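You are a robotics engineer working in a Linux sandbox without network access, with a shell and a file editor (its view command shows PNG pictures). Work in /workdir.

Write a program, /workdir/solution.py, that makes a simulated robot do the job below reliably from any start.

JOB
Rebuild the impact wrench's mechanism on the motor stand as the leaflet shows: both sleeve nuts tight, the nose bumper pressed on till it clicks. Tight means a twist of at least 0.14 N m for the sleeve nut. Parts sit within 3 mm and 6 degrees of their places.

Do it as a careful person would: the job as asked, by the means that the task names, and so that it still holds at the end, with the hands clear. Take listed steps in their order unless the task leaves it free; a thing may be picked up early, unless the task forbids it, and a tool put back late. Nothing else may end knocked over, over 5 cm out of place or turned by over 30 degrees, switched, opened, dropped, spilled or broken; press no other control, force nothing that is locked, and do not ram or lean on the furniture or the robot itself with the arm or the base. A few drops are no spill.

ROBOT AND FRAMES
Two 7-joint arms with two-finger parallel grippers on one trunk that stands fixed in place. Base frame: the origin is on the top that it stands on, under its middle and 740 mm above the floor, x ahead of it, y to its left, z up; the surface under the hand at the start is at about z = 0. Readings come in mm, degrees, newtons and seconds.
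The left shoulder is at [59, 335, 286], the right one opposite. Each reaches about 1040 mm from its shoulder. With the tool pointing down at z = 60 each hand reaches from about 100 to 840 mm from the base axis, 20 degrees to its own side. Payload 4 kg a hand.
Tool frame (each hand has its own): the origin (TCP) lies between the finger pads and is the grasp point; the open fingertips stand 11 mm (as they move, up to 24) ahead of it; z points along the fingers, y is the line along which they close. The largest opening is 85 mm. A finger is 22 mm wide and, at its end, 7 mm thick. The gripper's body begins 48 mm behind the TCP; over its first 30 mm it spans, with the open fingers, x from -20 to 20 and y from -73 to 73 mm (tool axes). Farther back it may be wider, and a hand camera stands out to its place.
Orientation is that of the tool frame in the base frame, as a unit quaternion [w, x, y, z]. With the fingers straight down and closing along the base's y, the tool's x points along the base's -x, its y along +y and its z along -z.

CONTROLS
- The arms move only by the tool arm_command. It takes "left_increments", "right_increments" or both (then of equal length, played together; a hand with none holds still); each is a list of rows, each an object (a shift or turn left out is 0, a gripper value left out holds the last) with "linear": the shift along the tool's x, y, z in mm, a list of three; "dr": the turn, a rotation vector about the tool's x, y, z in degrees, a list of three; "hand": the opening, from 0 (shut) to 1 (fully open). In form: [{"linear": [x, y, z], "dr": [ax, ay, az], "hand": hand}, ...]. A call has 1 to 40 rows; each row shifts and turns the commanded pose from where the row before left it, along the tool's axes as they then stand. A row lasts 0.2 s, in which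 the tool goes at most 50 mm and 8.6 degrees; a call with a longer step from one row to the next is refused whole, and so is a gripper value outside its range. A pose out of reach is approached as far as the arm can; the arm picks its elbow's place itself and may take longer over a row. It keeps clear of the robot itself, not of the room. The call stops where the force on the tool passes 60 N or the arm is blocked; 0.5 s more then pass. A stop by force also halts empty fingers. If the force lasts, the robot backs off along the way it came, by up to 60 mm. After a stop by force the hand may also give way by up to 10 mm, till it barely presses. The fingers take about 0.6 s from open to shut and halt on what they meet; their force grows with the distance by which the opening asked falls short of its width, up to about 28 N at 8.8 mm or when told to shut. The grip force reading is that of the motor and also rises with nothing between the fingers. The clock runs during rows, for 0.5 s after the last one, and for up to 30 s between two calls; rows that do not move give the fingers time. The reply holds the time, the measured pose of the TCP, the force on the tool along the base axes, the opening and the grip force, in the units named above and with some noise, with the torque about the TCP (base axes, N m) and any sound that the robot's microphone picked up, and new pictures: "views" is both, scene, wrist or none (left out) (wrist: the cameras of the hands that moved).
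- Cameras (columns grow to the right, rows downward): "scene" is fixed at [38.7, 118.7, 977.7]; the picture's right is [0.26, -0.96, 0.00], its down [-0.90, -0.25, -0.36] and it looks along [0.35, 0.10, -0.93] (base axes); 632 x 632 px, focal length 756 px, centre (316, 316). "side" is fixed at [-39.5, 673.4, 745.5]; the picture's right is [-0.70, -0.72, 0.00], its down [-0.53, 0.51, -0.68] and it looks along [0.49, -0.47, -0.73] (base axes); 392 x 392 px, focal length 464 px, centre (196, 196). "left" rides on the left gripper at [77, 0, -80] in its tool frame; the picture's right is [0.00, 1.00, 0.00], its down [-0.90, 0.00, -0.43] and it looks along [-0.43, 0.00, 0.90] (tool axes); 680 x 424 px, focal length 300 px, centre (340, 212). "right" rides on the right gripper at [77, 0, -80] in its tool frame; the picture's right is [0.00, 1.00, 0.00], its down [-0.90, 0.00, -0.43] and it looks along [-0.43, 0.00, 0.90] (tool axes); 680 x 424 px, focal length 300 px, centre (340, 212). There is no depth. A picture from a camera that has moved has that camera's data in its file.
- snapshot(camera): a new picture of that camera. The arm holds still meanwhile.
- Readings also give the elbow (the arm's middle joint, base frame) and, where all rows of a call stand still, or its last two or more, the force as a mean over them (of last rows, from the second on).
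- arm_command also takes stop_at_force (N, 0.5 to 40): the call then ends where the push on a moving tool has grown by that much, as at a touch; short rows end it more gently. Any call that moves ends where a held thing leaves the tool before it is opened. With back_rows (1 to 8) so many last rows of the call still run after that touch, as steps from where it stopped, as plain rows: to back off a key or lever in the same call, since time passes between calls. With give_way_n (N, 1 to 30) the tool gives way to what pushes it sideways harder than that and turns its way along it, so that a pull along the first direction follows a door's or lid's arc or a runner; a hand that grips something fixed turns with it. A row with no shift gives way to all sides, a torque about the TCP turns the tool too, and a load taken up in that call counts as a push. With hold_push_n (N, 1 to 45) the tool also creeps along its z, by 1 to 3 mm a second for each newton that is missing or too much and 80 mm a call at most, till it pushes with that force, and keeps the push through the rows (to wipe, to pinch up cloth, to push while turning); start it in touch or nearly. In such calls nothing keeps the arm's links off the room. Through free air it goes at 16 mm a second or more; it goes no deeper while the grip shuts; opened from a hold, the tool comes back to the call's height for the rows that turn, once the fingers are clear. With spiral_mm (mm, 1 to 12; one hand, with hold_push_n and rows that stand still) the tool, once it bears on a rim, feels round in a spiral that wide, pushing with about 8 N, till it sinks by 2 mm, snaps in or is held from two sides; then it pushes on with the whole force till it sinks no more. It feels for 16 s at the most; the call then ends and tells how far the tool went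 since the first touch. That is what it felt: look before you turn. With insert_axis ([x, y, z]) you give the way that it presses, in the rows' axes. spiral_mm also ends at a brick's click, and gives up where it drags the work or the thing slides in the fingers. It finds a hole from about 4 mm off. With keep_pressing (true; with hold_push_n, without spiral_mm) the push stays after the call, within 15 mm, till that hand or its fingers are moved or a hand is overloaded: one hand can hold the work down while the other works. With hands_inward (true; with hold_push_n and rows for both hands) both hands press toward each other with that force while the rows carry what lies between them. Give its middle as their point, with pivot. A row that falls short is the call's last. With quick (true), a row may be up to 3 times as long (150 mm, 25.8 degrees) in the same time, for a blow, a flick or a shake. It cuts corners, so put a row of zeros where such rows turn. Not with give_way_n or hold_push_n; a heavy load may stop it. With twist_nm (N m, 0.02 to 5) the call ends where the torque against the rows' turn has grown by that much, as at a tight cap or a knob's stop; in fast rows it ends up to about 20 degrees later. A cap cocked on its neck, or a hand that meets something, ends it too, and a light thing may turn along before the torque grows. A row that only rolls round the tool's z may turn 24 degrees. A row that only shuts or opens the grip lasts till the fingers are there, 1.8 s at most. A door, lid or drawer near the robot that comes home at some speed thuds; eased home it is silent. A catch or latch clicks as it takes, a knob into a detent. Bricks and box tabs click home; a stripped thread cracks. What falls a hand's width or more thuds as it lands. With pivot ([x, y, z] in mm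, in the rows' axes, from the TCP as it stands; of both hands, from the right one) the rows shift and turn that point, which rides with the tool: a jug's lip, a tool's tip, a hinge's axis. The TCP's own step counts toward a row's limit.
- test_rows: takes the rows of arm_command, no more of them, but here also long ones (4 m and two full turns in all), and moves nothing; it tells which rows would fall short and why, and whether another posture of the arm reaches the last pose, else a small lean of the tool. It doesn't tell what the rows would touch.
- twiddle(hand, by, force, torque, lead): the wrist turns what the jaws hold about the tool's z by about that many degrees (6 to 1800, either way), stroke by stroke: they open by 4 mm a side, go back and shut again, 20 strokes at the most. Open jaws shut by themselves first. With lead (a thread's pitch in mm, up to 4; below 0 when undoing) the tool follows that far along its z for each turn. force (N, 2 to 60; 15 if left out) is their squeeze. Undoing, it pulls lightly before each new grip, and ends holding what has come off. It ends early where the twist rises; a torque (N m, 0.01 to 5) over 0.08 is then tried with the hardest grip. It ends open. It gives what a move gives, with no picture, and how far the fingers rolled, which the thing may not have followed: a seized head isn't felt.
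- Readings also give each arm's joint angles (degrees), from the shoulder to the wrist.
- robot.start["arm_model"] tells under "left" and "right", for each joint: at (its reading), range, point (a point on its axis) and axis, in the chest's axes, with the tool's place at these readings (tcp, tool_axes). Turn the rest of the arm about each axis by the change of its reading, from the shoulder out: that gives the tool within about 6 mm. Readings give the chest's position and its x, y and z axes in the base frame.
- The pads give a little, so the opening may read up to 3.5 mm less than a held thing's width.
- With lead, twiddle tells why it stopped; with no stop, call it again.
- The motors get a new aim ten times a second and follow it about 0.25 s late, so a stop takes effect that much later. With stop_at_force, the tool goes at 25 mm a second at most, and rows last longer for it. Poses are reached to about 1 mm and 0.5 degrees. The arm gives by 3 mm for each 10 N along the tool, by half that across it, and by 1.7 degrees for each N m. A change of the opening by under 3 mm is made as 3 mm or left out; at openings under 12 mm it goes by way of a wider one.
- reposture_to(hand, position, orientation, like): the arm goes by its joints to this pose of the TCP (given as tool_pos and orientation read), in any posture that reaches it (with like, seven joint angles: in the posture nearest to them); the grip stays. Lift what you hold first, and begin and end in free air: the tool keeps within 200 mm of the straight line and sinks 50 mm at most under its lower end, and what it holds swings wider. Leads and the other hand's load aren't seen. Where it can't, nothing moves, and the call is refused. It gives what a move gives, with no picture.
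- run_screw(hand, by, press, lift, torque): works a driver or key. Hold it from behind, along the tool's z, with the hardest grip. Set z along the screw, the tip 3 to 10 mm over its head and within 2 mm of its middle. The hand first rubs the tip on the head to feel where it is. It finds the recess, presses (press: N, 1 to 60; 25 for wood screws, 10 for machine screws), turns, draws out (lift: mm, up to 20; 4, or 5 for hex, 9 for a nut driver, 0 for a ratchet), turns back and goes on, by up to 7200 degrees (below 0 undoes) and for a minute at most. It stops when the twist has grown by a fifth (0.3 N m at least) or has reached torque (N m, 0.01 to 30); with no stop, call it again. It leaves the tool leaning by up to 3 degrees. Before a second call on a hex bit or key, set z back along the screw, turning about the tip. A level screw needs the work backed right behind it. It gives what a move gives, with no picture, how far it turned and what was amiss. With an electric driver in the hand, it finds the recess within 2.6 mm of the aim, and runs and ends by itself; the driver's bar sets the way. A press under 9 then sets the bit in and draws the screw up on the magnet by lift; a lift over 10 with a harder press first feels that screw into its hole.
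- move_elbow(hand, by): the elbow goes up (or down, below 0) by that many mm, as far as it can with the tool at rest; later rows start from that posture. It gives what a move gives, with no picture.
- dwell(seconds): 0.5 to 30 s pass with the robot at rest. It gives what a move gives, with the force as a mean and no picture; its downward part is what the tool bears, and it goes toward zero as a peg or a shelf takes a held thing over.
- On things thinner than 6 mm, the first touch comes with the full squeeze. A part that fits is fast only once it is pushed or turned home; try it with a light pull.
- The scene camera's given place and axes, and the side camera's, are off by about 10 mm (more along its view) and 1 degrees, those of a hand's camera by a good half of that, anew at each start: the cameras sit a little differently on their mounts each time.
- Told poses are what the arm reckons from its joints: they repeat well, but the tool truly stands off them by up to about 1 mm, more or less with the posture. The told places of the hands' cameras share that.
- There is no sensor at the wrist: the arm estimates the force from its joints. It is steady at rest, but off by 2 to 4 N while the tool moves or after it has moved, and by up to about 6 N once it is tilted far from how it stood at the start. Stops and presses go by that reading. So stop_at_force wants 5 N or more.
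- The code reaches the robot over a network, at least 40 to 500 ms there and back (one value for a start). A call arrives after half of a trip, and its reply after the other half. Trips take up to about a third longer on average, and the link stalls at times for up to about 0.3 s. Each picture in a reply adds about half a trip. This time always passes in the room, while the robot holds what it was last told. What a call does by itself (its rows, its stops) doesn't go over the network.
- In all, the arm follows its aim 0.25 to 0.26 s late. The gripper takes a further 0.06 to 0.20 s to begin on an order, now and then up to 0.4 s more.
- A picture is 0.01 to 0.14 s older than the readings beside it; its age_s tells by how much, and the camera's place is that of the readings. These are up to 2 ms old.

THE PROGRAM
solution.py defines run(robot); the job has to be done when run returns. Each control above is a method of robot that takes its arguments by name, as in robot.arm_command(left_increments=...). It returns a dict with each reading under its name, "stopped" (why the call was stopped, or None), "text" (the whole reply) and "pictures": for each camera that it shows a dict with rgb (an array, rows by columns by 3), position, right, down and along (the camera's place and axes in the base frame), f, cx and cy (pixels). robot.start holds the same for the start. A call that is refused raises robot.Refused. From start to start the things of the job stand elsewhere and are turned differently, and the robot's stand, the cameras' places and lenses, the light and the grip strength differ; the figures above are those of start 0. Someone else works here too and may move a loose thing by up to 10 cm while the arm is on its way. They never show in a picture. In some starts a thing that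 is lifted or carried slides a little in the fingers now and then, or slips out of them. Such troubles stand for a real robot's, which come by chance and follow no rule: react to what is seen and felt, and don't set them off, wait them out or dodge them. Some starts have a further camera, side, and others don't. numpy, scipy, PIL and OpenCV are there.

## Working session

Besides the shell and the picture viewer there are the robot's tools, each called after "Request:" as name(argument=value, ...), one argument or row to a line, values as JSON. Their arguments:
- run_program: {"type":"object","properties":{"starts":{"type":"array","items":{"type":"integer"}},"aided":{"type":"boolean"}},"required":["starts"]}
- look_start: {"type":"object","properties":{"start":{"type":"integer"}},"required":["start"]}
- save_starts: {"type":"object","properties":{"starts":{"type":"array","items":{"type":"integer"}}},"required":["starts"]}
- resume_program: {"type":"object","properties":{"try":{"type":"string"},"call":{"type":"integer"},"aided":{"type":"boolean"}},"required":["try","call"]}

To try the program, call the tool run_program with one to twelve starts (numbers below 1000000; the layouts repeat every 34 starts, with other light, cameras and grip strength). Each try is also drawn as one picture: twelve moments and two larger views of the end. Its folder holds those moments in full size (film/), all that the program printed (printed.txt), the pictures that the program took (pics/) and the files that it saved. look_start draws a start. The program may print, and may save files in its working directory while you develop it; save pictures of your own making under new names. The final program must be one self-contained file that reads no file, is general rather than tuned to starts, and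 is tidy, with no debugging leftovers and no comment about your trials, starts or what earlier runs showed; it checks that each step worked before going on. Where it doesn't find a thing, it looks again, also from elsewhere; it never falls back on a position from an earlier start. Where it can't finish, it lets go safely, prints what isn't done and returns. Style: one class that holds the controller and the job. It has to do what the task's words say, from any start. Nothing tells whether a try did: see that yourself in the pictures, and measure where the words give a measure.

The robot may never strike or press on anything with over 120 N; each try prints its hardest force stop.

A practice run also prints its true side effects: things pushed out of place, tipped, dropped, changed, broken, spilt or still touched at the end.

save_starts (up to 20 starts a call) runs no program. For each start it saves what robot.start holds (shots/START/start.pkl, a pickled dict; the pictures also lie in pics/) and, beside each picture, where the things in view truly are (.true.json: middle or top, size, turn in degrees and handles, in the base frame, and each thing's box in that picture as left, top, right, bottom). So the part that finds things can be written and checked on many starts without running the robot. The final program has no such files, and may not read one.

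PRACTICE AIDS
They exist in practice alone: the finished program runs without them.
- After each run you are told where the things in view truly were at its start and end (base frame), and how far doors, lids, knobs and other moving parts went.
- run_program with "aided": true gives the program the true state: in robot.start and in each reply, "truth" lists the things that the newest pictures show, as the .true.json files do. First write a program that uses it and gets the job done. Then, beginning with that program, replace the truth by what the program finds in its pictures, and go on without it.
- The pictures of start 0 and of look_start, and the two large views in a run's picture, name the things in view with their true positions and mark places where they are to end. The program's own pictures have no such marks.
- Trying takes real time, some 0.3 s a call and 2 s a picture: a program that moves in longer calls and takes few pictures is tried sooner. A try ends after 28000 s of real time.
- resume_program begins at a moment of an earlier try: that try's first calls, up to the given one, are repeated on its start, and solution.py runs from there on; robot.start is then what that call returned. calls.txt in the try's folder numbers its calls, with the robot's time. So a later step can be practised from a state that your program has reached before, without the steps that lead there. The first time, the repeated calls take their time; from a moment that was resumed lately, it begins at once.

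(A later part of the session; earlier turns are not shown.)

View /workdir/start0/pics/000_scene.png

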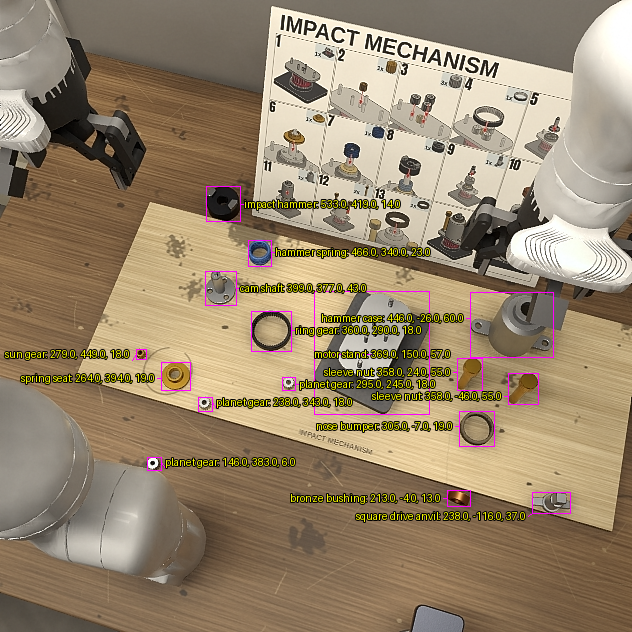

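```bash
cd /workdir && head -60 all.txt | cut -c1-220
```

```text
--- 0 16 ['scene', 'right', 'left', 'side'] [357.9, 462.8, 356.3] [375.7, 15.2, 334.2] [-0.1, -0.0, 285.7] [ 38.7 118.7 977.7] 755.8 300.4
    motor stand [369.0, 150.0, 57.0] [144.0, 110.0, 89.0] 170.0 0 [12.0, 101.0] 
    sun gear [279.0, 449.0, 18.0] [11.0, 11.0, 12.0] 45.0 0 [12.0, 24.0] 
    planet gear [146.0, 383.0, 6.0] [15.0, 16.0, 12.0] -17.0 0 [0.0, 12.0] 
    planet gear [295.0, 245.0, 18.0] [15.0, 16.0, 12.0] -115.0 0 [12.0, 24.0] 
    planet gear [238.0, 343.0, 18.0] [15.0, 16.0, 12.0] 1.0 0 [12.0, 24.0] 
    ring gear [360.0, 290.0, 18.0] [54.0, 54.0, 12.0] 136.0 0 [12.0, 24.0] 
    cam shaft [399.0, 377.0, 43.0] [42.0, 42.0, 62.0] 25.0 0 [12.0, 74.0] 
    spring seat [264.0, 394.0, 19.0] [37.0, 37.0, 13.0] -150.0 0 [12.0, 25.0] 
    hammer spring [466.0, 340.0, 23.0] [31.0, 31.0, 22.0] -104.0 0 [12.0, 34.0] 
    impact hammer [533.0, 419.0, 14.0] [46.0, 46.0, 29.0] -106.0 0 [0.0, 29.0] 
    square drive anvil [238.0, -116.0, 37.0] [22.0, 46.0, 49.0] -170.0 0 [12.0, 61.0] 
    bronze bushing [213.0, -4.0, 13.0] [26.0, 26.0, 11.0] -95.0 90 [-5.0, 31.0] 
    hammer case [446.0, -26.0, 60.0] [112.0, 61.0, 96.0] -90.0 0 [12.0, 108.0] 
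    sleeve nut [358.0, 24.0, 55.0] [21.0, 21.0, 86.0] -90.0 0 [12.0, 98.0] 
    sleeve nut [358.0, -46.0, 55.0] [21.0, 21.0, 86.0] -90.0 0 [12.0, 98.0] 
    nose bumper [305.0, -7.0, 19.0] [42.0, 42.0, 13.0] -138.0 0 [12.0, 25.0] 
--- 1 16 ['scene', 'right', 'left', 'side'] [423.6, 340.6, 302.9] [375.4, -25.9, 357.4] [-0.1, 0.1, 285.7] [245.2 719.3 765.6] 718.9 300.4
    motor stand [285.0, 88.0, 57.0] [144.0, 110.0, 89.0] -18.0 0 [12.0, 101.0] 
    sun gear [314.0, 395.0, 18.0] [11.0, 11.0, 12.0] -174.0 0 [12.0, 24.0] 
    planet gear [276.0, 437.0, 6.0] [15.0, 16.0, 12.0] -47.0 0 [0.0, 12.0] 
    planet gear [161.0, 254.0, 6.0] [15.0, 16.0, 12.0] -115.0 0 [0.0, 12.0] 
    planet gear [268.0, 303.0, 18.0] [15.0, 16.0, 12.0] 96.0 0 [12.0, 24.0] 
    ring gear [308.0, 209.0, 18.0] [54.0, 54.0, 12.0] -90.0 0 [12.0, 24.0] 
    cam shaft [347.0, 306.0, 43.0] [42.0, 42.0, 62.0] -18.0 0 [12.0, 74.0] 
    spring seat [233.0, 236.0, 19.0] [37.0, 37.0, 13.0] -108.0 0 [12.0, 25.0] 
    hammer spring [408.0, 5.0, 23.0] [31.0, 31.0, 22.0] 39.0 0 [12.0, 34.0] 
    impact hammer [420.0, 279.0, 26.0] [46.0, 46.0, 29.0] -16.0 0 [12.0, 41.0] 
    square drive anvil [138.0, -186.0, 25.0] [22.0, 46.0, 49.0] -28.0 0 [0.0, 49.0] 
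    bronze bushing [192.0, -71.0, 18.0] [26.0, 26.0, 11.0] 159.0 0 [12.0, 23.0] 
    hammer case [416.0, -106.0, 60.0] [112.0, 61.0, 96.0] 73.0 0 [12.0, 108.0] 
    sleeve nut [308.0, -76.0, 55.0] [21.0, 21.0, 86.0] -90.0 0 [12.0, 98.0] 
    sleeve nut [308.0, -146.0, 55.0] [21.0, 21.0, 86.0] -90.0 0 [12.0, 98.0] 
    nose bumper [196.0, -300.0, 17.0] [42.0, 42.0, 13.0] -4.0 36 [-2.0, 36.0] 
--- 2 16 ['scene', 'right', 'left', 'side'] [416.9, 194.5, 372.0] [443.7, -120.0, 321.1] [-0.2, -0.1, 285.9] [ 442.8  829.8 1016.2] 868.2 300.4
    motor stand [381.0, -36.0, 57.0] [144.0, 110.0, 89.0] -90.0 0 [12.0, 101.0] 
    sun gear [131.0, 153.0, 6.0] [11.0, 11.0, 12.0] -12.0 0 [0.0, 12.0] 
    planet gear [260.0, 185.0, 18.0] [15.0, 16.0, 12.0] -147.0 0 [12.0, 24.0] 
    planet gear [305.0, 302.0, 18.0] [15.0, 16.0, 12.0] 21.0 0 [12.0, 24.0] 
    planet gear [296.0, 24.0, 18.0] [15.0, 16.0, 12.0] -132.0 0 [12.0, 24.0] 
    ring gear [487.0, 0.0, 18.0] [54.0, 54.0, 12.0] 175.0 0 [12.0, 24.0] 
    cam shaft [334.0, 203.0, 43.0] [42.0, 42.0, 62.0] 149.0 0 [12.0, 74.0] 
    spring seat [241.0, 133.0, 19.0] [37.0, 37.0, 13.0] -135.0 0 [12.0, 25.0] 
    hammer spring [489.0, -117.0, 23.0] [31.0, 31.0, 22.0] -41.0 0 [12.0, 34.0] 
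    impact hammer [341.0, 122.0, 26.0] [46.0, 46.0, 29.0] 73.0 0 [12.0, 41.0] 
    square drive anvil [299.0, -382.0, 37.0] [22.0, 46.0, 49.0] -128.0 0 [12.0, 61.0] 
    bronze bushing [155.0, -197.0, 6.0] [26.0, 26.0, 11.0] 21.0 0 [0.0, 11.0] 
    hammer case [466.0, -229.0, 60.0] [112.0, 61.0, 96.0] -90.0 0 [12.0, 108.0] 
    sleeve nut [358.0, -176.0, 55.0] [21.0, 21.0, 86.0] -90.0 0 [12.0, 98.0] 
    sleeve nut [358.0, -246.0, 55.0] [21.0, 21.0, 86.0] -90.0 0 [12.0, 98.0] 
    nose bumper [282.0, -86.0, 19.0] [42.0, 42.0, 13.0] 128.0 0 [12.0, 25.0] 
--- 3 16 ['scene', 'right', 'left', 'side'] [349.6, 496.6, 379.7] [374.7, 35.7, 251.2] [-0.2, 0.1, 285.7] [ 62.7 788.7 717.1] 696.5 300.4
    motor stand [347.0, 192.0, 57.0] [144.0, 110.0, 89.0] 2.0 0 [12.0, 101.0] 
    sun gear [187.0, 398.0, 6.0] [11.0, 11.0, 12.0] -129.0 0 [0.0, 12.0] 
    planet gear [287.0, 279.0, 18.0] [15.0, 16.0, 12.0] 164.0 0 [12.0, 24.0] 
    planet gear [228.0, 358.0, 18.0] [15.0, 16.0, 12.0] 123.0 0 [12.0, 24.0] 
    planet gear [203.0, 404.0, 6.0] [15.0, 16.0, 12.0] -121.0 180 [0.0, 12.0] 
    ring gear [358.0, 309.0, 18.0] [54.0, 54.0, 12.0] -90.0 0 [12.0, 24.0] 
    cam shaft [385.0, 414.0, 43.0] [42.0, 42.0, 62.0] -63.0 0 [12.0, 74.0] 
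    spring seat [234.0, 445.0, 19.0] [37.0, 37.0, 13.0] -4.0 0 [12.0, 25.0] 
```

```bash
cd /workdir && awk '/^---/{s=$2; next} {n=split($0,a,"] "); split(a[3],b," "); if (b[2]!=0) print s, $0}' all.txt | cut -c1-120
```

```text
0     bronze bushing [213.0, -4.0, 13.0] [26.0, 26.0, 11.0] -95.0 90 [-5.0, 31.0] 
1     nose bumper [196.0, -300.0, 17.0] [42.0, 42.0, 13.0] -4.0 36 [-2.0, 36.0] 
3     planet gear [203.0, 404.0, 6.0] [15.0, 16.0, 12.0] -121.0 180 [0.0, 12.0] 
3     square drive anvil [207.0, -140.0, 31.0] [22.0, 46.0, 49.0] -105.0 20 [-1.0, 63.0] 
5     bronze bushing [325.0, -303.0, 13.0] [26.0, 26.0, 11.0] -180.0 46 [-1.0, 26.0] 
6     square drive anvil [355.0, -429.0, 11.0] [22.0, 46.0, 49.0] 37.0 91 [-5.0, 28.0] 
7     square drive anvil [190.0, 24.0, 10.0] [22.0, 46.0, 49.0] -113.0 95 [-10.0, 30.0] 
8     planet gear [199.0, 247.0, 6.0] [15.0, 16.0, 12.0] -74.0 180 [0.0, 12.0] 
10     square drive anvil [315.0, -528.0, 10.0] [22.0, 46.0, 49.0] -66.0 96 [-9.0, 28.0] 
10     nose bumper [212.0, -314.0, 13.0] [42.0, 42.0, 13.0] 157.0 21 [-3.0, 29.0] 
11     planet gear [315.0, 341.0, 8.0] [15.0, 16.0, 12.0] 2.0 90 [-2.0, 18.0] 
12     planet gear [217.0, 359.0, 8.0] [15.0, 16.0, 12.0] 107.0 90 [0.0, 15.0] 
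13     nose bumper [309.0, -402.0, 16.0] [42.0, 42.0, 13.0] -164.0 30 [-3.0, 35.0] 
14     square drive anvil [177.0, 0.0, 10.0] [22.0, 46.0, 49.0] 64.0 96 [-8.0, 27.0] 
16     bronze bushing [167.0, 70.0, 12.0] [26.0, 26.0, 11.0] -108.0 38 [-3.0, 27.0] 
16     nose bumper [160.0, -146.0, 13.0] [42.0, 42.0, 13.0] -69.0 20 [-3.0, 29.0] 
17     planet gear [210.0, 408.0, 8.0] [15.0, 16.0, 12.0] -89.0 90 [-2.0, 18.0] 
17     nose bumper [344.0, -255.0, 15.0] [42.0, 42.0, 13.0] -153.0 26 [-4.0, 33.0] 
18     spring seat [306.0, 484.0, 14.0] [37.0, 37.0, 13.0] 144.0 27 [-3.0, 32.0] 
19     square drive anvil [259.0, -340.0, 10.0] [22.0, 46.0, 49.0] 59.0 94 [-3.0, 23.0] 
20     spring seat [219.0, 418.0, 16.0] [37.0, 37.0, 13.0] 117.0 34 [-4.0, 35.0] 
21     nose bumper [221.0, -473.0, 16.0] [42.0, 42.0, 13.0] 49.0 33 [-5.0, 38.0] 
22     impact hammer [527.0, 417.0, 21.0] [46.0, 46.0, 29.0] -164.0 17 [-2.0, 43.0] 
22     nose bumper [210.0, 117.0, 13.0] [42.0, 42.0, 13.0] -93.0 20 [-1.0, 27.0] 
23     planet gear [340.0, 333.0, 8.0] [15.0, 16.0, 12.0] -1.0 90 [-3.0, 19.0] 
23     nose bumper [220.0, -350.0, 16.0] [42.0, 42.0, 13.0] 165.0 30 [-2.0, 34.0] 
25     spring seat [222.0, 356.0, 17.0] [37.0, 37.0, 13.0] -99.0 39 [-2.0, 36.0] 
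26     spring seat [381.0, 438.0, 13.0] [37.0, 37.0, 13.0] 99.0 23 [-1.0, 27.0] 
26     square drive anvil [365.0, -330.0, 11.0] [22.0, 46.0, 49.0] 8.0 91 [-1.0, 24.0] 
27     planet gear [314.0, 250.0, 6.0] [15.0, 16.0, 12.0] 55.0 180 [0.0, 12.0] 
28     spring seat [215.0, 374.0, 14.0] [37.0, 37.0, 13.0] 124.0 26 [-3.0, 31.0] 
29     square drive anvil [178.0, -330.0, 10.0] [22.0, 46.0, 49.0] 159.0 96 [-8.0, 27.0] 
29     bronze bushing [166.0, -114.0, 12.0] [26.0, 26.0, 11.0] 67.0 35 [-3.0, 26.0] 
30     spring seat [220.0, 431.0, 16.0] [37.0, 37.0, 13.0] 64.0 36 [-4.0, 36.0] 
31     spring seat [349.0, 529.0, 16.0] [37.0, 37.0, 13.0] -149.0 38 [-4.0, 37.0] 
31     square drive anvil [214.0, 130.0, 33.0] [22.0, 46.0, 49.0] -80.0 31 [-1.0, 67.0] 
32     spring seat [333.0, 330.0, 16.0] [37.0, 37.0, 13.0] -164.0 35 [-3.0, 34.0] 
33     spring seat [219.0, 171.0, 15.0] [37.0, 37.0, 13.0] -38.0 31 [-4.0, 34.0] 
```

```bash
cd /workdir && ls runs/014_start2 | head -30; tail -32 runs/014_start2/log.txt | cut -c1-260; echo; tail -22 runs/013_start9/log.txt | cut -c1-260
```

```text
001_survey.pk
002_sight.pk
003_hand.pk
004_sight.pk
005_hand.pk
006_hand.pk
007_stand.pk
008_stuck.pk
009_sits.pk
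010_sight.pk
011_hand.pk
012_sight.pk
013_hand.pk
calls.txt
film
film.png
log.txt
pics
printed.txt
solution.py
   > 228.3 l arm_com 1  [418.5 179.6  40.6] [-0.5  0.5  0.4 -0.  -0.1 -0. ] F [-1.5, 0.1, 0.6] Tz 0.02 w 15.3 40.8 j [36, 36, 18, 118, -22, 29, -91]  
  look [-1.14  0.09  0.76]
in hand [-0.07  0.03 28.61] [0.41 0.04 0.  ] 0.31 loose [0.42 0.03 0.11] [ 0.03  0.68 -0.  ] 0.3
  pic 013_hand
   > 230.0 l arm_com 3  [418.3 179.4  60.8] [-0.6  0.2  0.5 -0.1 -0.2 -0. ] F [-0.5, -0.8, -0.5] Tz 0.07 w 15.3 40.6 j [37, 33, 20, 117, -20, 32, -92]  
placing 0 3.6
travel [395.65 -36.58 158.6 ] 159 False
   > 231.8 l arm_com 4  [418.8 179.2 159. ] [-0.1 -0.   0.4  0.  -0.1 -0. ] F [-1.0, 0.0, -0.6] Tz 0.05 w 15.3 41.0 j [42, 22, 26, 111, -13, 49, -99]  
   > 233.2 l arm_com 12  [411.6 116.1 158.5] [ 16.  152.7  -0.1   0.   -0.1  63.6] F [-1.8, -0.3, 0.2] Tz 0.02 w 0.0 29.3 j [45, 24, 18, 107, -9, 50, -85] stopped in row 4 (left hand): the held thing left the tool; the commanded pose is now the measured one 
Traceback (most recent call last):
  File "solution.py", line 1148, in run
    _run(robot)
    ~~~~^^^^^^^
  File "solution.py", line 1105, in run
    Mechanic(robot).run()
    ~~~~~~~~~~~~~~~~~~~^^
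  File "solution.py", line 1100, in run
    self.carry_out(step)
    ~~~~~~~~~~~~~~^^^^^^
  File "solution.py", line 1085, in carry_out
    thing.pose = self.insert(step)
                 ~~~~~~~~~~~^^^^^^
  File "solution.py", line 1048, in insert
    self.travel(goal(step.gates[0] + 30))
    ~~~~~~~~~~~^^^^^^^^^^^^^^^^^^^^^^^^^^
  File "solution.py", line 753, in travel
    self.glide(top[1], 35, long_way)
    ~~~~~~~~~~^^^^^^^^^^^^^^^^^^^^^^
  File "solution.py", line 729, in glide
    raise RuntimeError(stopped)
RuntimeError: stopped in row 4 (left hand): the held thing left the tool; the commanded pose is now the measured one


  File "solution.py", line 1141, in run
    _run(robot)
    ~~~~^^^^^^^
  File "solution.py", line 1098, in run
    Mechanic(robot).run()
    ~~~~~~~~~~~~~~~~~~~^^
  File "solution.py", line 1093, in run
    self.carry_out(step)
    ~~~~~~~~~~~~~~^^^^^^
  File "solution.py", line 1078, in carry_out
    thing.pose = self.insert(step)
                 ~~~~~~~~~~~^^^^^^
  File "solution.py", line 1041, in insert
    self.travel(goal(step.gates[0] + 30))
    ~~~~~~~~~~~^^^^^^^^^^^^^^^^^^^^^^^^^^
  File "solution.py", line 746, in travel
    self.glide(top[1], 35, long_way)
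    ~~~~~~~~~~^^^^^^^^^^^^^^^^^^^^^^
  File "solution.py", line 722, in glide
    raise RuntimeError(stopped)
RuntimeError: stopped in row 7 (left hand): the held thing left the tool; the commanded pose is now the measured one
```

```bash
cd /workdir && grep -n -A60 '===== cam shaft' runs/013_start9/log.txt | head -24 | cut -c1-250; echo; grep -n -A100 '===== sun' runs/014_start4/log.txt | head -50 | cut -c1-230; cat runs/014_start2/printed.txt | tail -5
```

```text
287:===== cam shaft
288-plan cam shaft left [ 0.  0.  0. 34.  0.] 33.0 14 21.1
289-   > 303.4 l arm_com 1  [380.3 -35.6 147.7] [ 0.1 -0.1  0.5 -0.   0.  -0.2] F [-0.4, -1.9, -1.4] Tz -0.12 w 25.9 0.1 j [35, 35, -21, 92, 15, 56, 23]  
290-travel [329.72 191.38 130.69] 147 False
291-   > 306.9 l arm_com 13  [330.1 190.9 146.8] [ 0.4 -0.5 -0.5 -0.1  0.   0.1] F [0.0, -2.9, -1.1] Tz -0.06 w 25.9 0.0 j [-16, 22, -55, 125, 26, 45, 127]  
292-   > 308.9 l move_el 0 {'by': 100} [329.8 191.  146.5] [ 0.1 -0.4 -0.7 -0.1  0.1  0.1] F [-1.2, -1.2, -0.1] Tz -0.09 w 25.9 0.2 j [5, 15, -26, 125, 10, 41, 144]  
293-   > 309.7 l arm_com 1  [329.3 190.8 130. ] [-0.4 -0.6 -0.7 -0.1  0.2  0.1] F [-0.7, -1.4, -0.8] Tz -0.11 w 25.9 0.0 j [8, 17, -23, 127, 11, 38, 143]  
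294-  look [-0.12  0.55  0.41]
295-sight cam shaft [-0.01  0.42 -0.01] 0.87
296-  pic 031_sight
297-   > 311.3 l arm_com 3  [329.9 191.7  92. ] [ 0.2 -0.1 -0.7  0.   0.5  0. ] F [-1.2, -1.0, 0.0] Tz -0.15 w 25.9 0.1 j [11, 23, -20, 130, 15, 30, 138]  
298-   > 313.6 l arm_com 8 {'stop_at_force': 7} [329.2 191.6  71.4] [-0.5 -0.2  0.7 -0.1  0.3  0. ] F [0.4, -1.5, -0.1] Tz -0.18 w 25.9 0.1 j [13, 26, -18, 131, 18, 25, 136]  
299-   > 314.7 l arm_com 1  [329.3 191.5  71.4] [-0.3 -0.3  0.6  0.  -0.   0. ] F [-0.6, -0.8, -0.5] Tz -0.19 w 13.6 23.9 j [14, 26, -17, 131, 18, 25, 135]  
300-  look [0.25 0.51 0.54]
301-in hand [-1.16  0.07 59.4 ] [-0.8   0.07 -0.  ] 0.48 loose [-1.01  0.01  0.04] [ 0.14 -0.98  0.45] 0.51
302-  pic 032_hand
303-   > 316.2 l arm_com 3  [329.7 191.5  92. ] [ 0.1 -0.3  1.1  0.  -0.1  0. ] F [-0.6, -0.5, -1.5] Tz -0.15 w 13.6 0.1 j [11, 23, -20, 130, 16, 29, 137]  
304-placing 120 12.4
305-travel [379.58 -36.89 189.31] 189 False
306-   > 317.8 l arm_com 4  [329.4 191.4 189.7] [-0.2 -0.4  0.3  0.  -0.   0.1] F [-1.2, -1.1, -2.2] Tz -0.28 w 6.7 23.5 j [3, 10, -27, 121, 6, 50, 147]  
307-   > 319.8 l arm_com 7  [379.3 -37.1 190.2] [-0.2 -0.2  0.8  0.1  0.1  0. ] F [-0.4, -1.3, -0.6] Tz -0.2 w 0.0 18.8 j [36, 32, -20, 88, 11, 62, 91] stopped in row 7 (left hand): the held thing left the tool; the commanded pose is now the measured
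308-Traceback (most recent call last):
309-  File "solution.py", line 1141, in run
310-    _run(robot)

139:===== sun gear
140-plan sun gear left [90.  0.  8.  4.  0.] 8.0 13 8.6
141-   > 237.1 l arm_com 1  [355.  319.9 224.8] [ 0.1 -0.1 -0.2  0.2  0.1  0. ] F [2.5, -2.4, -1.4] Tz 0.0 w 24.1 0.2 j [-7, 6, 4, 118, -14, 60, 113]  
142-travel [310.9  541.24  88.74] 225 False
143-   > 239.2 l arm_com 7  [310.3 541.3 225.4] [-0.6  0.1  0.4 -0.1  0.2  0.1] F [-1.0, -0.2, -1.2] Tz -0.03 w 24.1 0.0 j [-25, 8, 17, 114, -3, 58, 134]  
144-   > 241.2 l arm_com 7  [310.6 541.4  87.8] [-0.3  0.2 -1.  -0.1  0.2  0.1] F [-1.2, -0.9, 0.3] Tz -0.02 w 24.1 0.1 j [-32, 24, 10, 126, -8, 30, 139]  
145-  look [ 1.39 -1.31  1.19]
146-sight sun gear [ 0.16  0.58 -0.  ] 0.78
147-  pic 003_sight
148-   > 242.4 l arm_com 3  [310.7 542.1  50.5] [-0.3  0.3 -0.3 -0.1  0.2 -0. ] F [0.7, -1.3, -0.5] Tz 0.07 w 24.1 0.1 j [-34, 30, 8, 128, -10, 23, 141]  
149-   > 244.6 l arm_com 8 {'stop_at_force': 7} [311.6 541.4  29.2] [ 0.6 -0.4  0.4 -0.1  0.2 -0. ] F [-1.0, -1.5, 1.1] Tz 0.04 w 24.1 0.1 j [-36, 33, 6, 129, -10, 19, 141]  
150-   > 245.5 l arm_com 1  [311.7 541.4  29.4] [ 0.6 -0.4  0.6 -0.1  0.2 -0. ] F [-0.7, -1.1, 1.9] Tz 0.06 w 11.8 27.4 j [-36, 33, 6, 129, -10, 19, 141]  
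151-  look [ 1.52 -0.81  1.32]
152-in hand [ 6.47 -0.07 29.37] [-1.09 -0.05 -0.  ] 0.18 loose [-0.98  0.09 -0.3 ] [ 0.03  2.51 -0.01] 0.25
153-  pic 004_hand
154-   > 246.8 l arm_com 3  [310.9 541.5  48.9] [-0.2 -0.2  0.  -0.1  0.2 -0. ] F [-1.0, -1.1, -2.4] Tz -0.02 w 11.8 28.0 j [-34, 30, 8, 128, -11, 23, 142]  
155-placing -120 0.5
156-travel [378.   158.1  159.32] 159 False
157-   > 248.2 l arm_com 4  [311.3 542.  159.9] [ 0.2  0.3  0.5  0.1 -0.1 -0. ] F [-0.5, -0.5, -1.5] Tz -0.11 w 11.8 28.0 j [-30, 15, 12, 121, -4, 45, 136]  
158-   > 252.6 l arm_com 19  [378.5 157.6 160.2] [ 0.5 -0.5  0.8  0.1 -0.1 -0.1] F [-0.5, 0.0, -1.9] Tz 0.04 w 11.8 27.9 j [64, 22, 46, 116, -21, 50, -66]  
159-   > 253.8 l move_el 0 {'by': 100} [378.6 158.1 160.2] [ 0.6  0.1  0.8  0.1 -0.1 -0.1] F [-0.7, 0.5, -1.3] Tz -0.14 w 11.8 28.1 j [57, 20, 37, 116, -16, 48, -70]  
160-   > 254.9 l arm_com 3  [377.5 158.5 137.3] [-0.5  0.4 -0.1  0.1 -0.1 -0.1] F [1.0, -1.3, -1.0] Tz -0.04 w 11.8 27.7 j [55, 23, 36, 118, -19, 44, -68]  
161-  look [1.1  0.69 1.14]
162-in hand [ 5.6  -0.2  29.37] [-0.86 -0.13 -0.  ] 0.32 loose [-1.13 -0.05 -0.35] [-0.06 -2.36 -0.05] 0.35
163-  pic 005_hand
164-stand [381.1  163.8   11.95] [-0.2  0.1 -0. ] -89.98 0.62
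165-  pic 006_stand
166-   > 258.1 l arm_com 17 {'stop_at_force': 7} [378.2 158.4 121.3] [-0.1 -0.5 13.9 -0.1 -0.2  0.3] F [-2.2, -0.5, 0.1] Tz -0.09 w 11.8 27.9 j [54, 25, 34, 119, -21, 41, -67] stopped in row 12 (left hand): the force on the tool c
167-down at 9.9
168-  look [0.93 0.48 1.13]
169-  pic 007_stuck
170-   > 262.5 l arm_com 3 {'hold_push_n': 8, 'spiral_mm': 3} [377.1 157.6 110.9]  F [0.4, -0.8, -1.4] Tz -0.17 w 11.8 27.3 j [54, 26, 34, 120, -21, 40, -67] stopped in row 3 (left hand): it sank and bears again, or is held from t
171-spiral -0.4 stopped in row 3 (left hand): it sank and bears again, or is held from two sides; the commanded pose is now the measured one
172-   > 263.5 l arm_com 1  [377.2 157.6 110.9] [0.1 0.  0.  0.  0.  0. ] F [0.6, -1.0, -1.6] Tz -0.17 w 18.1 0.1 j [54, 26, 34, 120, -21, 40, -67]  
173-   > 265.0 l arm_com 5  [376.3 157.5 155.9] [-0.8 -0.1  0.  -0.  -0.2 -0. ] F [0.2, 0.3, -3.1] Tz -0.03 w 18.1 0.1 j [58, 21, 37, 117, -16, 47, -72]  
174-  look [1.24 0.71 1.42]
175-sits [-0.02  0.07  0.02] 0.44
176-  pic 008_sits
177-
178-===== planet gear
179-plan planet gear left [130.    0.    0.    3.5   0. ] 7.0 18 8.0
180-   > 266.3 l arm_com 1  [376.3 157.4 155.9] [-0.7 -0.2  0.   0.   0.   0. ] F [0.2, 0.3, -3.2] Tz -0.03 w 28.1 0.0 j [58, 21, 37, 116, -16, 48, -72]  
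181-travel [376.61 487.79 100.2 ] 156 False
182-   > 269.6 l arm_com 14  [376.5 487.9 155.6] [-0.1  0.1 -0.3 -0.1 -0.3 -0.3] F [0.5, -2.0, -1.2] Tz -0.06 w 28.1 0.0 j [-31, 18, -5, 117, 2, 45, 75]  
183-   > 270.8 l arm_com 3  [377.1 487.5  99.7] [ 0.5 -0.3 -0.5 -0.1 -0.2 -0.2] F [0.0, -0.8, 2.4] Tz 0.05 w 28.1 0.2 j [-30, 25, -5, 121, 3, 34, 73]  
184-  look [ 2.14 -0.64  1.25]
185-sight planet gear [-0.07 -0.11 -0.  ] 0.78
186-  pic 009_sight
187-   > 272.0 l arm_com 3  [377.  488.1  61.9] [ 0.5  0.4 -0.3 -0.1 -0.2 -0. ] F [-0.3, -1.5, -0.4] Tz -0.08 w 28.1 0.1 j [-30, 30, -4, 123, 4, 27, 73]  
188-   > 274.2 l arm_com 8 {'stop_at_force': 7} [376.7 487.9  40.2] [ 0.2  0.2 -0.  -0.1 -0.2 -0. ] F [-2.8, -0.9, 1.1] Tz 0.12 w 28.1 0.0 j [-29, 33, -4, 124, 4, 23, 72]  
    ~~~~~~~~~~^^^^^^^^^^^^^^^^^^^^^^
  File "solution.py", line 729, in glide
    raise RuntimeError(stopped)
RuntimeError: stopped in row 4 (left hand): the held thing left the tool; the commanded pose is now the measured one
```

```bash
cd /workdir && python3 dev/sh.py 014_start24 081_sight -f -s 900 && tail -25 runs/014_start24/log.txt | cut -c1-220
```

```text
  look [ 0.19  0.27 -0.39]
travel [ 354.85 -200.    154.71] 155 False
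   > 1106.0 r arm_com 8  [ 355.2 -199.9  154.7] [ 0.4  0.1 -0.1 -0.   0.2 -0.1] F [-1.2, 1.4, -0.7] Tz 0.18 w 54.0 0.2 j [47, 16, 29, 122, -11, 44, -11]  
  look [-0.33 -0.13 -0.01]
travel [ 320.   -234.85  154.71] 155 False
   > 1109.8 r arm_com 12  [ 320.1 -235.   154.6] [ 0.1 -0.2 -0.2  0.3  0.2 -0.2] F [-1.5, 2.2, -2.3] Tz 0.13 w 54.0 0.0 j [64, 12, 52, 130, -15, 43, -91]  
   > 1112.2 r move_el 0 {'by': 100} [ 320.5 -234.9  154.7] [ 0.5 -0.1 -0.1  0.2  0.2  0. ] F [-0.6, 0.5, -1.5] Tz 0.17 w 54.0 0.1 j [34, 10, 17, 130, -5, 42, -104]  
  look [-0.26  0.21  0.15]
Traceback (most recent call last):
  File "solution.py", line 1148, in run
    _run(robot)
    ~~~~^^^^^^^
  File "solution.py", line 1105, in run
    Mechanic(robot).run()
    ~~~~~~~~~~~~~~~~~~~^^
  File "solution.py", line 1100, in run
    self.carry_out(step)
    ~~~~~~~~~~~~~~^^^^^^
  File "solution.py", line 1084, in carry_out
    self.pick(thing, grip, opening)
    ~~~~~~~~~^^^^^^^^^^^^^^^^^^^^^^
  File "solution.py", line 1001, in pick
    raise RuntimeError('it has been moved')
RuntimeError: it has been moved
```

View /workdir/pics/m.png

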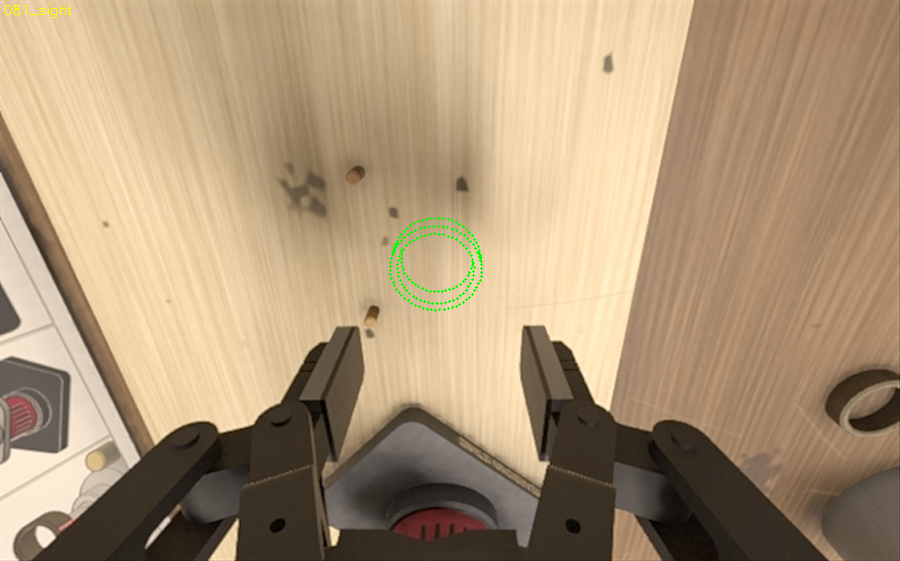

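```bash
cd /workdir && grep -n 'found\|^sight nose' runs/014_start24/log.txt | cut -c1-200; grep -A17 -e '--- 24 ' all.txt | cut -c1-110; ls runs/014_start24 | tail -12
```

```text
55:found spring seat [357.5 361.8   6.5] 0 1.4
56:found hammer spring [457.6 134.6  22.4] 0 1.33
58:found motor stand [325.6 -27.4  55.5] 0 1.3
59:found bronze bushing [ 280.4 -340.5   17.5] 0 1.28
60:found ring gear [477.5  46.6  18. ] 0 1.25
61:found cam shaft [357.4 198.4  43. ] 0 1.19
62:found planet gear [151.3 145.2   6. ] 0 1.12
63:found sleeve nut [ 358.  -246.9   55. ] 0 1.07
64:found planet gear [308.5 125.3  18. ] 0 1.06
65:found planet gear [234.4 138.1  18. ] 0 1.03
66:found sleeve nut [ 357.8 -176.5   55. ] 0 1.03
67:found impact hammer [449.9 198.3  26.5] 0 1.01
68:found sun gear [267.6 258.3  18. ] 0 1.0
69:found nose bumper [  67.9 -106.3    6.2] 0 0.98
70:found hammer case [ 445.5 -226.1   60. ] 0 0.95
71:found anvil [ 349.6 -359.3   36.5] 0 0.83
650:sight nose bumper [-1.34  0.57  0.02] 0.89
673:sight nose bumper [ 4.36 -4.07  0.  ] 0.04
--- 24 16 ['scene', 'right', 'left', 'side'] [419.2, 189.0, 339.9] [423.7, -178.9, 377.2] [-0.1, 0.1, 285.8] [
    motor stand [326.0, -27.0, 57.0] [144.0, 110.0, 89.0] -42.0 0 [12.0, 101.0] 
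    sun gear [268.0, 259.0, 18.0] [11.0, 11.0, 12.0] -36.0 0 [12.0, 24.0] 
    planet gear [235.0, 139.0, 18.0] [15.0, 16.0, 12.0] 52.0 0 [12.0, 24.0] 
    planet gear [152.0, 146.0, 6.0] [15.0, 16.0, 12.0] 126.0 0 [0.0, 12.0] 
    planet gear [309.0, 126.0, 18.0] [15.0, 16.0, 12.0] 21.0 0 [12.0, 24.0] 
    ring gear [478.0, 47.0, 18.0] [54.0, 54.0, 12.0] 84.0 0 [12.0, 24.0] 
    cam shaft [358.0, 199.0, 43.0] [42.0, 42.0, 62.0] -90.0 0 [12.0, 74.0] 
    spring seat [358.0, 363.0, 7.0] [37.0, 37.0, 13.0] -61.0 0 [0.0, 13.0] 
    hammer spring [458.0, 135.0, 23.0] [31.0, 31.0, 22.0] -111.0 0 [12.0, 34.0] 
    impact hammer [451.0, 199.0, 26.0] [46.0, 46.0, 29.0] -90.0 0 [12.0, 41.0] 
    square drive anvil [350.0, -359.0, 37.0] [22.0, 46.0, 49.0] -142.0 0 [12.0, 61.0] 
    bronze bushing [281.0, -340.0, 18.0] [26.0, 26.0, 11.0] 102.0 0 [12.0, 23.0] 
    hammer case [446.0, -226.0, 60.0] [112.0, 61.0, 96.0] -90.0 0 [12.0, 108.0] 
    sleeve nut [358.0, -176.0, 55.0] [21.0, 21.0, 86.0] -90.0 0 [12.0, 98.0] 
    sleeve nut [358.0, -246.0, 55.0] [21.0, 21.0, 86.0] -90.0 0 [12.0, 98.0] 
    nose bumper [68.0, -106.0, 7.0] [42.0, 42.0, 13.0] 144.0 0 [0.0, 13.0] 
--- 25 16 ['scene', 'right', 'left', 'side'] [461.4, 287.2, 291.6] [453.1, -79.6, 330.2] [-0.2, 0.1, 285.8] [3
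078_sits.pk
079_sight.pk
080_hand.pk
081_sight.pk
082_round.pk
calls.txt
film
film.png
log.txt
pics
printed.txt
solution.py
```

```bash
cd /workdir && sed -n '/^def run(robot):/,$p' runs/015_start4/solution.py | tail -24 | cut -c1-260; cut -c1-250 runs/015_start4/log.txt | head -50
```

```text
def run(robot):
    try:
        _run(robot)
    except Exception:
        log(traceback.format_exc())
        print(traceback.format_exc()[-600:])

def run(robot):
    j=Mechanic(robot); j.hand='right'; j.board=np.eye(4)
    j.errors['right']=(np.eye(4),frame(np.array([166.5,51,26])-j.sensed('tool_pos'))); j.aim=j.tool()
    for w in (38,36,34,31):
        j.set_fingers(50); j.set_fingers(w); j.command([{}]*2,j.aim); show(f'w{w}',j.look(),[])
    j.set_fingers(50); j.set_fingers(36)
    j.rise(255); show('up',j.look(),[])
    R=pointing_down(90)
    j.glide(frame([381.2,163.7,255],R)); show('over',j.look(),[])
    j.feel(frame([381.2,163.7,190],R),1.5); show('down',j.look(),[]); log(j.reading['text'])
    j.set_fingers(50); j.glide(raised(j.aim,30)); show('released',j.look(),[])
    j.set_fingers(33)
    j.feel(frame([381.2,163.7,190],R),1.5); show('touch',j.look(),[])
    for f in (10,15,20,25,30):
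        j.command([{}]*5,hold_push_n=f); log([l for l in j.reading['text'].splitlines() if not l.startswith(('left_', 'right_', 'chest', 'clock'))], list(j.reading))
    j.glide(raised(j.aim,40)); show('pressed',j.look(),[])
   > 1099.8 r arm_com 1  [166.6  51.2  26.2] [0.1 0.2 0.2 0.  0.  0. ] F [-0.6, 2.9, -0.4] Tz 0.11 w 50.0 0.0 j [74, 38, -1, 116, 2, 26, -66]  
   > 1100.8 r arm_com 1  [166.5  51.2  26.3] [-0.   0.2  0.3  0.   0.   0. ] F [-1.0, 3.0, -1.2] Tz 0.13 w 38.5 0.7 j [74, 38, -1, 116, 2, 26, -66]  
   > 1101.7 r arm_com 2  [166.6  51.1  26.2] [0.1 0.1 0.2 0.  0.  0. ] F [-1.0, 3.0, -0.5] Tz 0.13 w 38.5 0.5 j [74, 38, -1, 116, 2, 26, -66]  
  look [-0.3   0.17 -0.25]
  pic 001_w38
   > 1103.2 r arm_com 1  [166.5  51.1  26.1] [-0.   0.1  0.   0.   0.   0. ] F [-1.1, 2.9, -1.1] Tz 0.13 w 50.3 0.0 j [74, 38, -1, 116, 2, 26, -66]  
   > 1104.2 r arm_com 1  [166.5  51.1  26.5] [-0.   0.1  0.4  0.   0.   0. ] F [-0.6, 2.9, -0.5] Tz 0.11 w 36.6 0.5 j [74, 38, -1, 116, 2, 26, -66]  
   > 1105.1 r arm_com 2  [166.5  51.1  26.5] [-0.   0.   0.4  0.   0.   0. ] F [-0.4, 3.1, -0.6] Tz 0.11 w 36.6 1.2 j [74, 38, -1, 116, 2, 26, -66]  
  look [-0.2   0.2  -0.25]
  pic 002_w36
   > 1106.2 r arm_com 1  [166.5  51.   26.3] [-0.  -0.1  0.2  0.   0.   0. ] F [-0.8, 2.9, -1.6] Tz 0.12 w 49.6 0.1 j [74, 38, -1, 116, 2, 26, -66]  
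   > 1107.2 r arm_com 1  [166.5  51.3  26.9] [-0.   0.2  0.7  0.   0.   0. ] F [-0.3, 1.8, -1.0] Tz 0.13 w 34.4 1.6 j [74, 38, -1, 116, 2, 26, -66]  
   > 1108.1 r arm_com 2  [166.5  51.3  26.9] [-0.   0.2  0.7  0.   0.   0. ] F [0.0, 2.0, -0.8] Tz 0.14 w 34.4 1.8 j [74, 38, -1, 116, 2, 26, -66]  
  look [-0.22 -0.05 -0.2 ]
  pic 003_w34
   > 1109.2 r arm_com 1  [166.4  51.2  26.7] [-0.1  0.1  0.4  0.   0.   0. ] F [-0.4, 1.8, -2.2] Tz 0.09 w 50.3 0.1 j [74, 38, -1, 116, 2, 26, -66]  
   > 1110.7 r arm_com 1  [166.5  51.6  26.6] [0.  0.5 0.3 0.  0.  0. ] F [-1.2, 1.8, -0.6] Tz 0.14 w 30.7 3.6 j [74, 38, -1, 116, 2, 26, -66]  
   > 1111.7 r arm_com 2  [166.5  51.6  26.6] [0.  0.4 0.2 0.  0.  0. ] F [-1.1, 1.8, -0.8] Tz 0.11 w 30.7 3.6 j [74, 38, -1, 116, 2, 26, -66]  
  look [-0.22  0.03 -0.18]
  pic 004_w31
   > 1112.9 r arm_com 1  [166.5  51.5  26.5] [0.  0.3 0.1 0.  0.  0. ] F [-1.3, 1.6, -2.6] Tz 0.13 w 50.3 0.1 j [74, 38, -1, 116, 2, 26, -66]  
   > 1113.9 r arm_com 1  [166.5  51.6  26.6] [0.  0.4 0.2 0.  0.  0. ] F [-0.7, 1.9, -1.4] Tz 0.08 w 37.4 1.5 j [74, 38, -1, 116, 2, 26, -66]  
   > 1116.2 r arm_com 8  [167.4  50.7 256. ] [ 0.9 -0.6  1.   0.  -0.   0. ] F [0.5, 1.4, -2.1] Tz 0.14 w 36.6 1.1 j [72, 15, -2, 99, 1, 66, -65]  
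  look [-0.4   0.06  0.04]
  pic 005_up
   > 1119.5 r arm_com 13  [382.2 163.3 254.6] [ 1.  -0.4 -0.4 -0.2  0.1 -0.3] F [0.5, 0.9, -1.4] Tz 0.1 w 36.6 1.1 j [67, 42, 23, 56, -15, 85, -138]  
  look [ 0.08 -0.44 -0.42]
  pic 006_over
   > 1128.1 r arm_com 40 {'stop_at_force': 7} [382.3 164.1 195.2] [ 1.1  0.4 -0.7 -0.1  0.1 -0.2] F [-0.6, 2.1, -3.6] Tz 0.23 w 42.9 18.7 j [67, 44, 22, 63, -16, 75, -137]  
   > 1129.7 r arm_com 4 {'stop_at_force': 7} [382.  163.6 193.5] [ 0.8 -0.1  3.5 -0.1  0.1 -0.2] F [-1.8, 2.0, -1.2] Tz -0.05 w 42.9 18.7 j [67, 44, 22, 64, -16, 75, -137] stopped in row 4 (right hand): the force on the tool changed by as much as was
  look [ 0.01  0.05 -0.1 ]
  pic 007_down
clock: 1129.7
left_tool_pos: [280.4, 519.7, 380.0]
left_orientation: [0.001, 0.708, -0.706, 0.002]
left_ft_force: [0.7, -0.8, -2.0]
left_wrist_torque: [0.14, 0.21, 0.15]
left_width: 53.3
left_gripper_force: 0.0
left_joint angles: [-38.9, -3.2, 2.1, 96.2, -0.1, 87.0, 130.8]
left_elbow: [38.0, 319.0, 706.1]
right_tool_pos: [381.7, 163.6, 193.5]
right_orientation: [-0.001, -0.706, 0.708, 0.0]
right_ft_force: [-1.8, 2.0, -1.2]
right_wrist_torque: [-0.09, -0.19, -0.05]
right_width: 42.9
right_gripper_force: 18.7
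right_joint angles: [67.1, 44.1, 21.9, 63.7, -15.6, 75.1, -136.9]
right_elbow: [180.0, -61.0, 586.2]
right joints allow a turn about the tool's z of: [50.0, -350.0]
```

```bash
cd /workdir && for r in 014_start4 014_start27; do grep -h '^=====\|^sight\|^sits\|^stand\|^down\|^spiral' runs/$r/log.txt | awk '/^=====/{printf "\n%s %s:",$2,$3; next} /^sight/{printf " sight %s",$NF} /^stand/{printf " stand %s",$NF} /^down/{printf " down %s",$3} /^spiral/{printf " spiral %s",$2} /^sits/{printf " %s",$0}'; done; echo; tail -12 runs/014_start15/log.txt | head -3; grep -B8 'left the tool' runs/014_start15/log.txt | head -9 | cut -c1-200; ls -la --time-style=full-iso runs/014_start4 | awk '{print $7,$9}' | sort | sed -n '2,3p;$p'
```

```text
sun gear: sight 0.78 stand 0.62 down 9.9 spiral -0.4 sits [-0.02  0.07  0.02] 0.44
planet gear: sight 0.78 stand 0.59 down 17.2 spiral 10.7 sits [ 0.09 -0.32 -0.02] 0.43
planet gear: sight 0.86 sight 0.92 stand 0.6 down -0.2 sits [-0.24  0.07  0.04] 0.49
planet gear: sight 0.85 stand 0.59 down 16.1 spiral 0.0 sits [-0.25  0.03 -0.04] 0.38
ring gear: sight 0.86 stand 0.42 down 0.0 sits [ 0.27 -0.41 -0.25] 0.4
cam shaft: sight 1.1 stand 0.62 down 3.3 spiral -1.3 sits [ 0.54  0.08 -0.47] 0.57
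spring seat: sight 1.2 sight 1.2 stand 0.6 down -0.1 sits [ 0.22 -0.44  0.29] 0.36
hammer spring: sight 1.05 stand 0.56 down -0.1 sits [ 0.85 -0.44 -0.25] 0.37
impact hammer: sight 0.9 stand 0.51 down 20.2 spiral 0.5 sits [ 0.11 -0.41  0.31] 0.43
anvil : sight 0.68 stand 0.58 down -1.1 sits [ 0.51 -0.22 -0.31] 0.37
bronze bushing: sight 0.88 stand 0.41 down -0.9 sits [-1.2   0.35 -0.45] 0.3
hammer case: sight 0.86 stand 0.65 down -0.0 sits [ 0.48  0.06 -0.04] 0.34
sleeve nut: sight 0.98 stand 0.5 down 7.4 sits [-0.46  0.4   0.38] 0.6
sleeve nut: sight 0.89 stand 0.67 down 7.0 sits [-0.22  0.26  0.2 ] 0.53
nose bumper: sight 0.66 stand 0.61 down -3.4 sits [ 0.33  0.08 -0.17] 0.18
sun gear: sight 0.72 stand 0.65 down -0.0 sits [-0.09 -0.17 -0.08] 0.43
planet gear: sight 0.79 stand 0.41 down 0.4 sits [ 0.5  -0.28 -0.32] 0.52
planet gear: sight 0.83 stand 0.58 down 15.8 spiral 0.1 sits [-0.34  0.21  0.09] 0.48
planet gear: sight 0.8 sight 0.8 stand 0.56 down -0.2 sits [-0.2   0.46 -0.2 ] 0.39
ring gear: sight 0.96 stand 0.53 down 0.2 sits [-0.56  0.56 -0.09] 0.46
cam shaft: sight 1.11 stand 0.52 down 0.3 sits [ 0.43  0.71 -0.33] 0.51
spring seat: sight 1.24 sight 0.86 stand 0.57 down 0.0 sits [-0.85  0.45  0.04] 0.39
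hammer spring: sight 1.01 stand 0.53 down -0.4 sits [ 0.94  0.4  -0.46] 0.38
impact hammer: sight 0.9 stand 0.58 down 0.7 sits [0.32 0.14 0.39] 0.36
anvil : sight 0.79 sight 0.88 stand 0.48 down -1.0 sits [-0.06 -0.17 -0.04] 0.35
bronze bushing: sight 0.81 sight 0.89 stand 0.71 down -0.8 sits [-0.02  0.27 -0.3 ] 0.33
hammer case: sight 0.9 stand 0.58 down -0.0 sits [ 0.63 -0.6  -0.01] 0.44
sleeve nut: sight 1.13 stand 0.61 down 6.9 sits [-0.36  0.25  0.26] 0.6
sleeve nut: sight 1.18 stand 0.55 down 6.5 sits [-0.17  0.33  0.07] 0.55
nose bumper: sight 0.91 stand 0.75 down -3.3 sits [-0.25 -0.16 -0.03] 0.18
    thing.pose = self.insert(step)
                 ~~~~~~~~~~~^^^^^^
  File "solution.py", line 1048, in insert
   > 221.1 l arm_com 1  [400.6 441.7  40.6] [-0.1 -0.2  0.3 -0.   0.3  0.1] F [-1.6, -0.4, 0.1] Tz -0.12 w 15.5 31.0 j [-34, 36, -21, 122, 27, 27, 72]  
  look [-0.96  0.32  0.4 ]
in hand [ 0.69 -0.   28.58] [0.86 0.02 0.  ] 0.24 loose [ 0.57 -0.    0.6 ] [0.04 1.   0.02] 0.25
  pic 012_hand
   > 222.8 l arm_com 3  [400.5 441.9  61. ] [-0.2  0.1  0.7 -0.   0.3  0.1] F [-1.3, 0.0, -1.1] Tz 0.01 w 15.5 30.8 j [-36, 33, -23, 121, 25, 31, 73]  
placing 10 3.8
travel [401.38 114.65 158.54] 159 False
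   > 224.3 l arm_com 4  [400.  441.4 159.2] [-0.7 -0.4  0.6 -0.2  0.2  0.1] F [-1.5, -0.5, -0.2] Tz -0.05 w 15.5 30.9 j [-43, 22, -32, 115, 15, 48, 82]  
   > 225.7 l arm_com 23  [401.2 381.9 159.4] [  -0.2  267.2    0.8    0.3    0.2 -145.9] F [-1.7, 0.1, -0.1] Tz -0.07 w 0.0 24.5 j [-28, 19, -25, 117, 11, 46, 44] stopped in row 5 (left hand): the hel
00:00:00.000000000 calls.txt
00:00:00.000000000 film.png
06:31:38.549185148 ..
```

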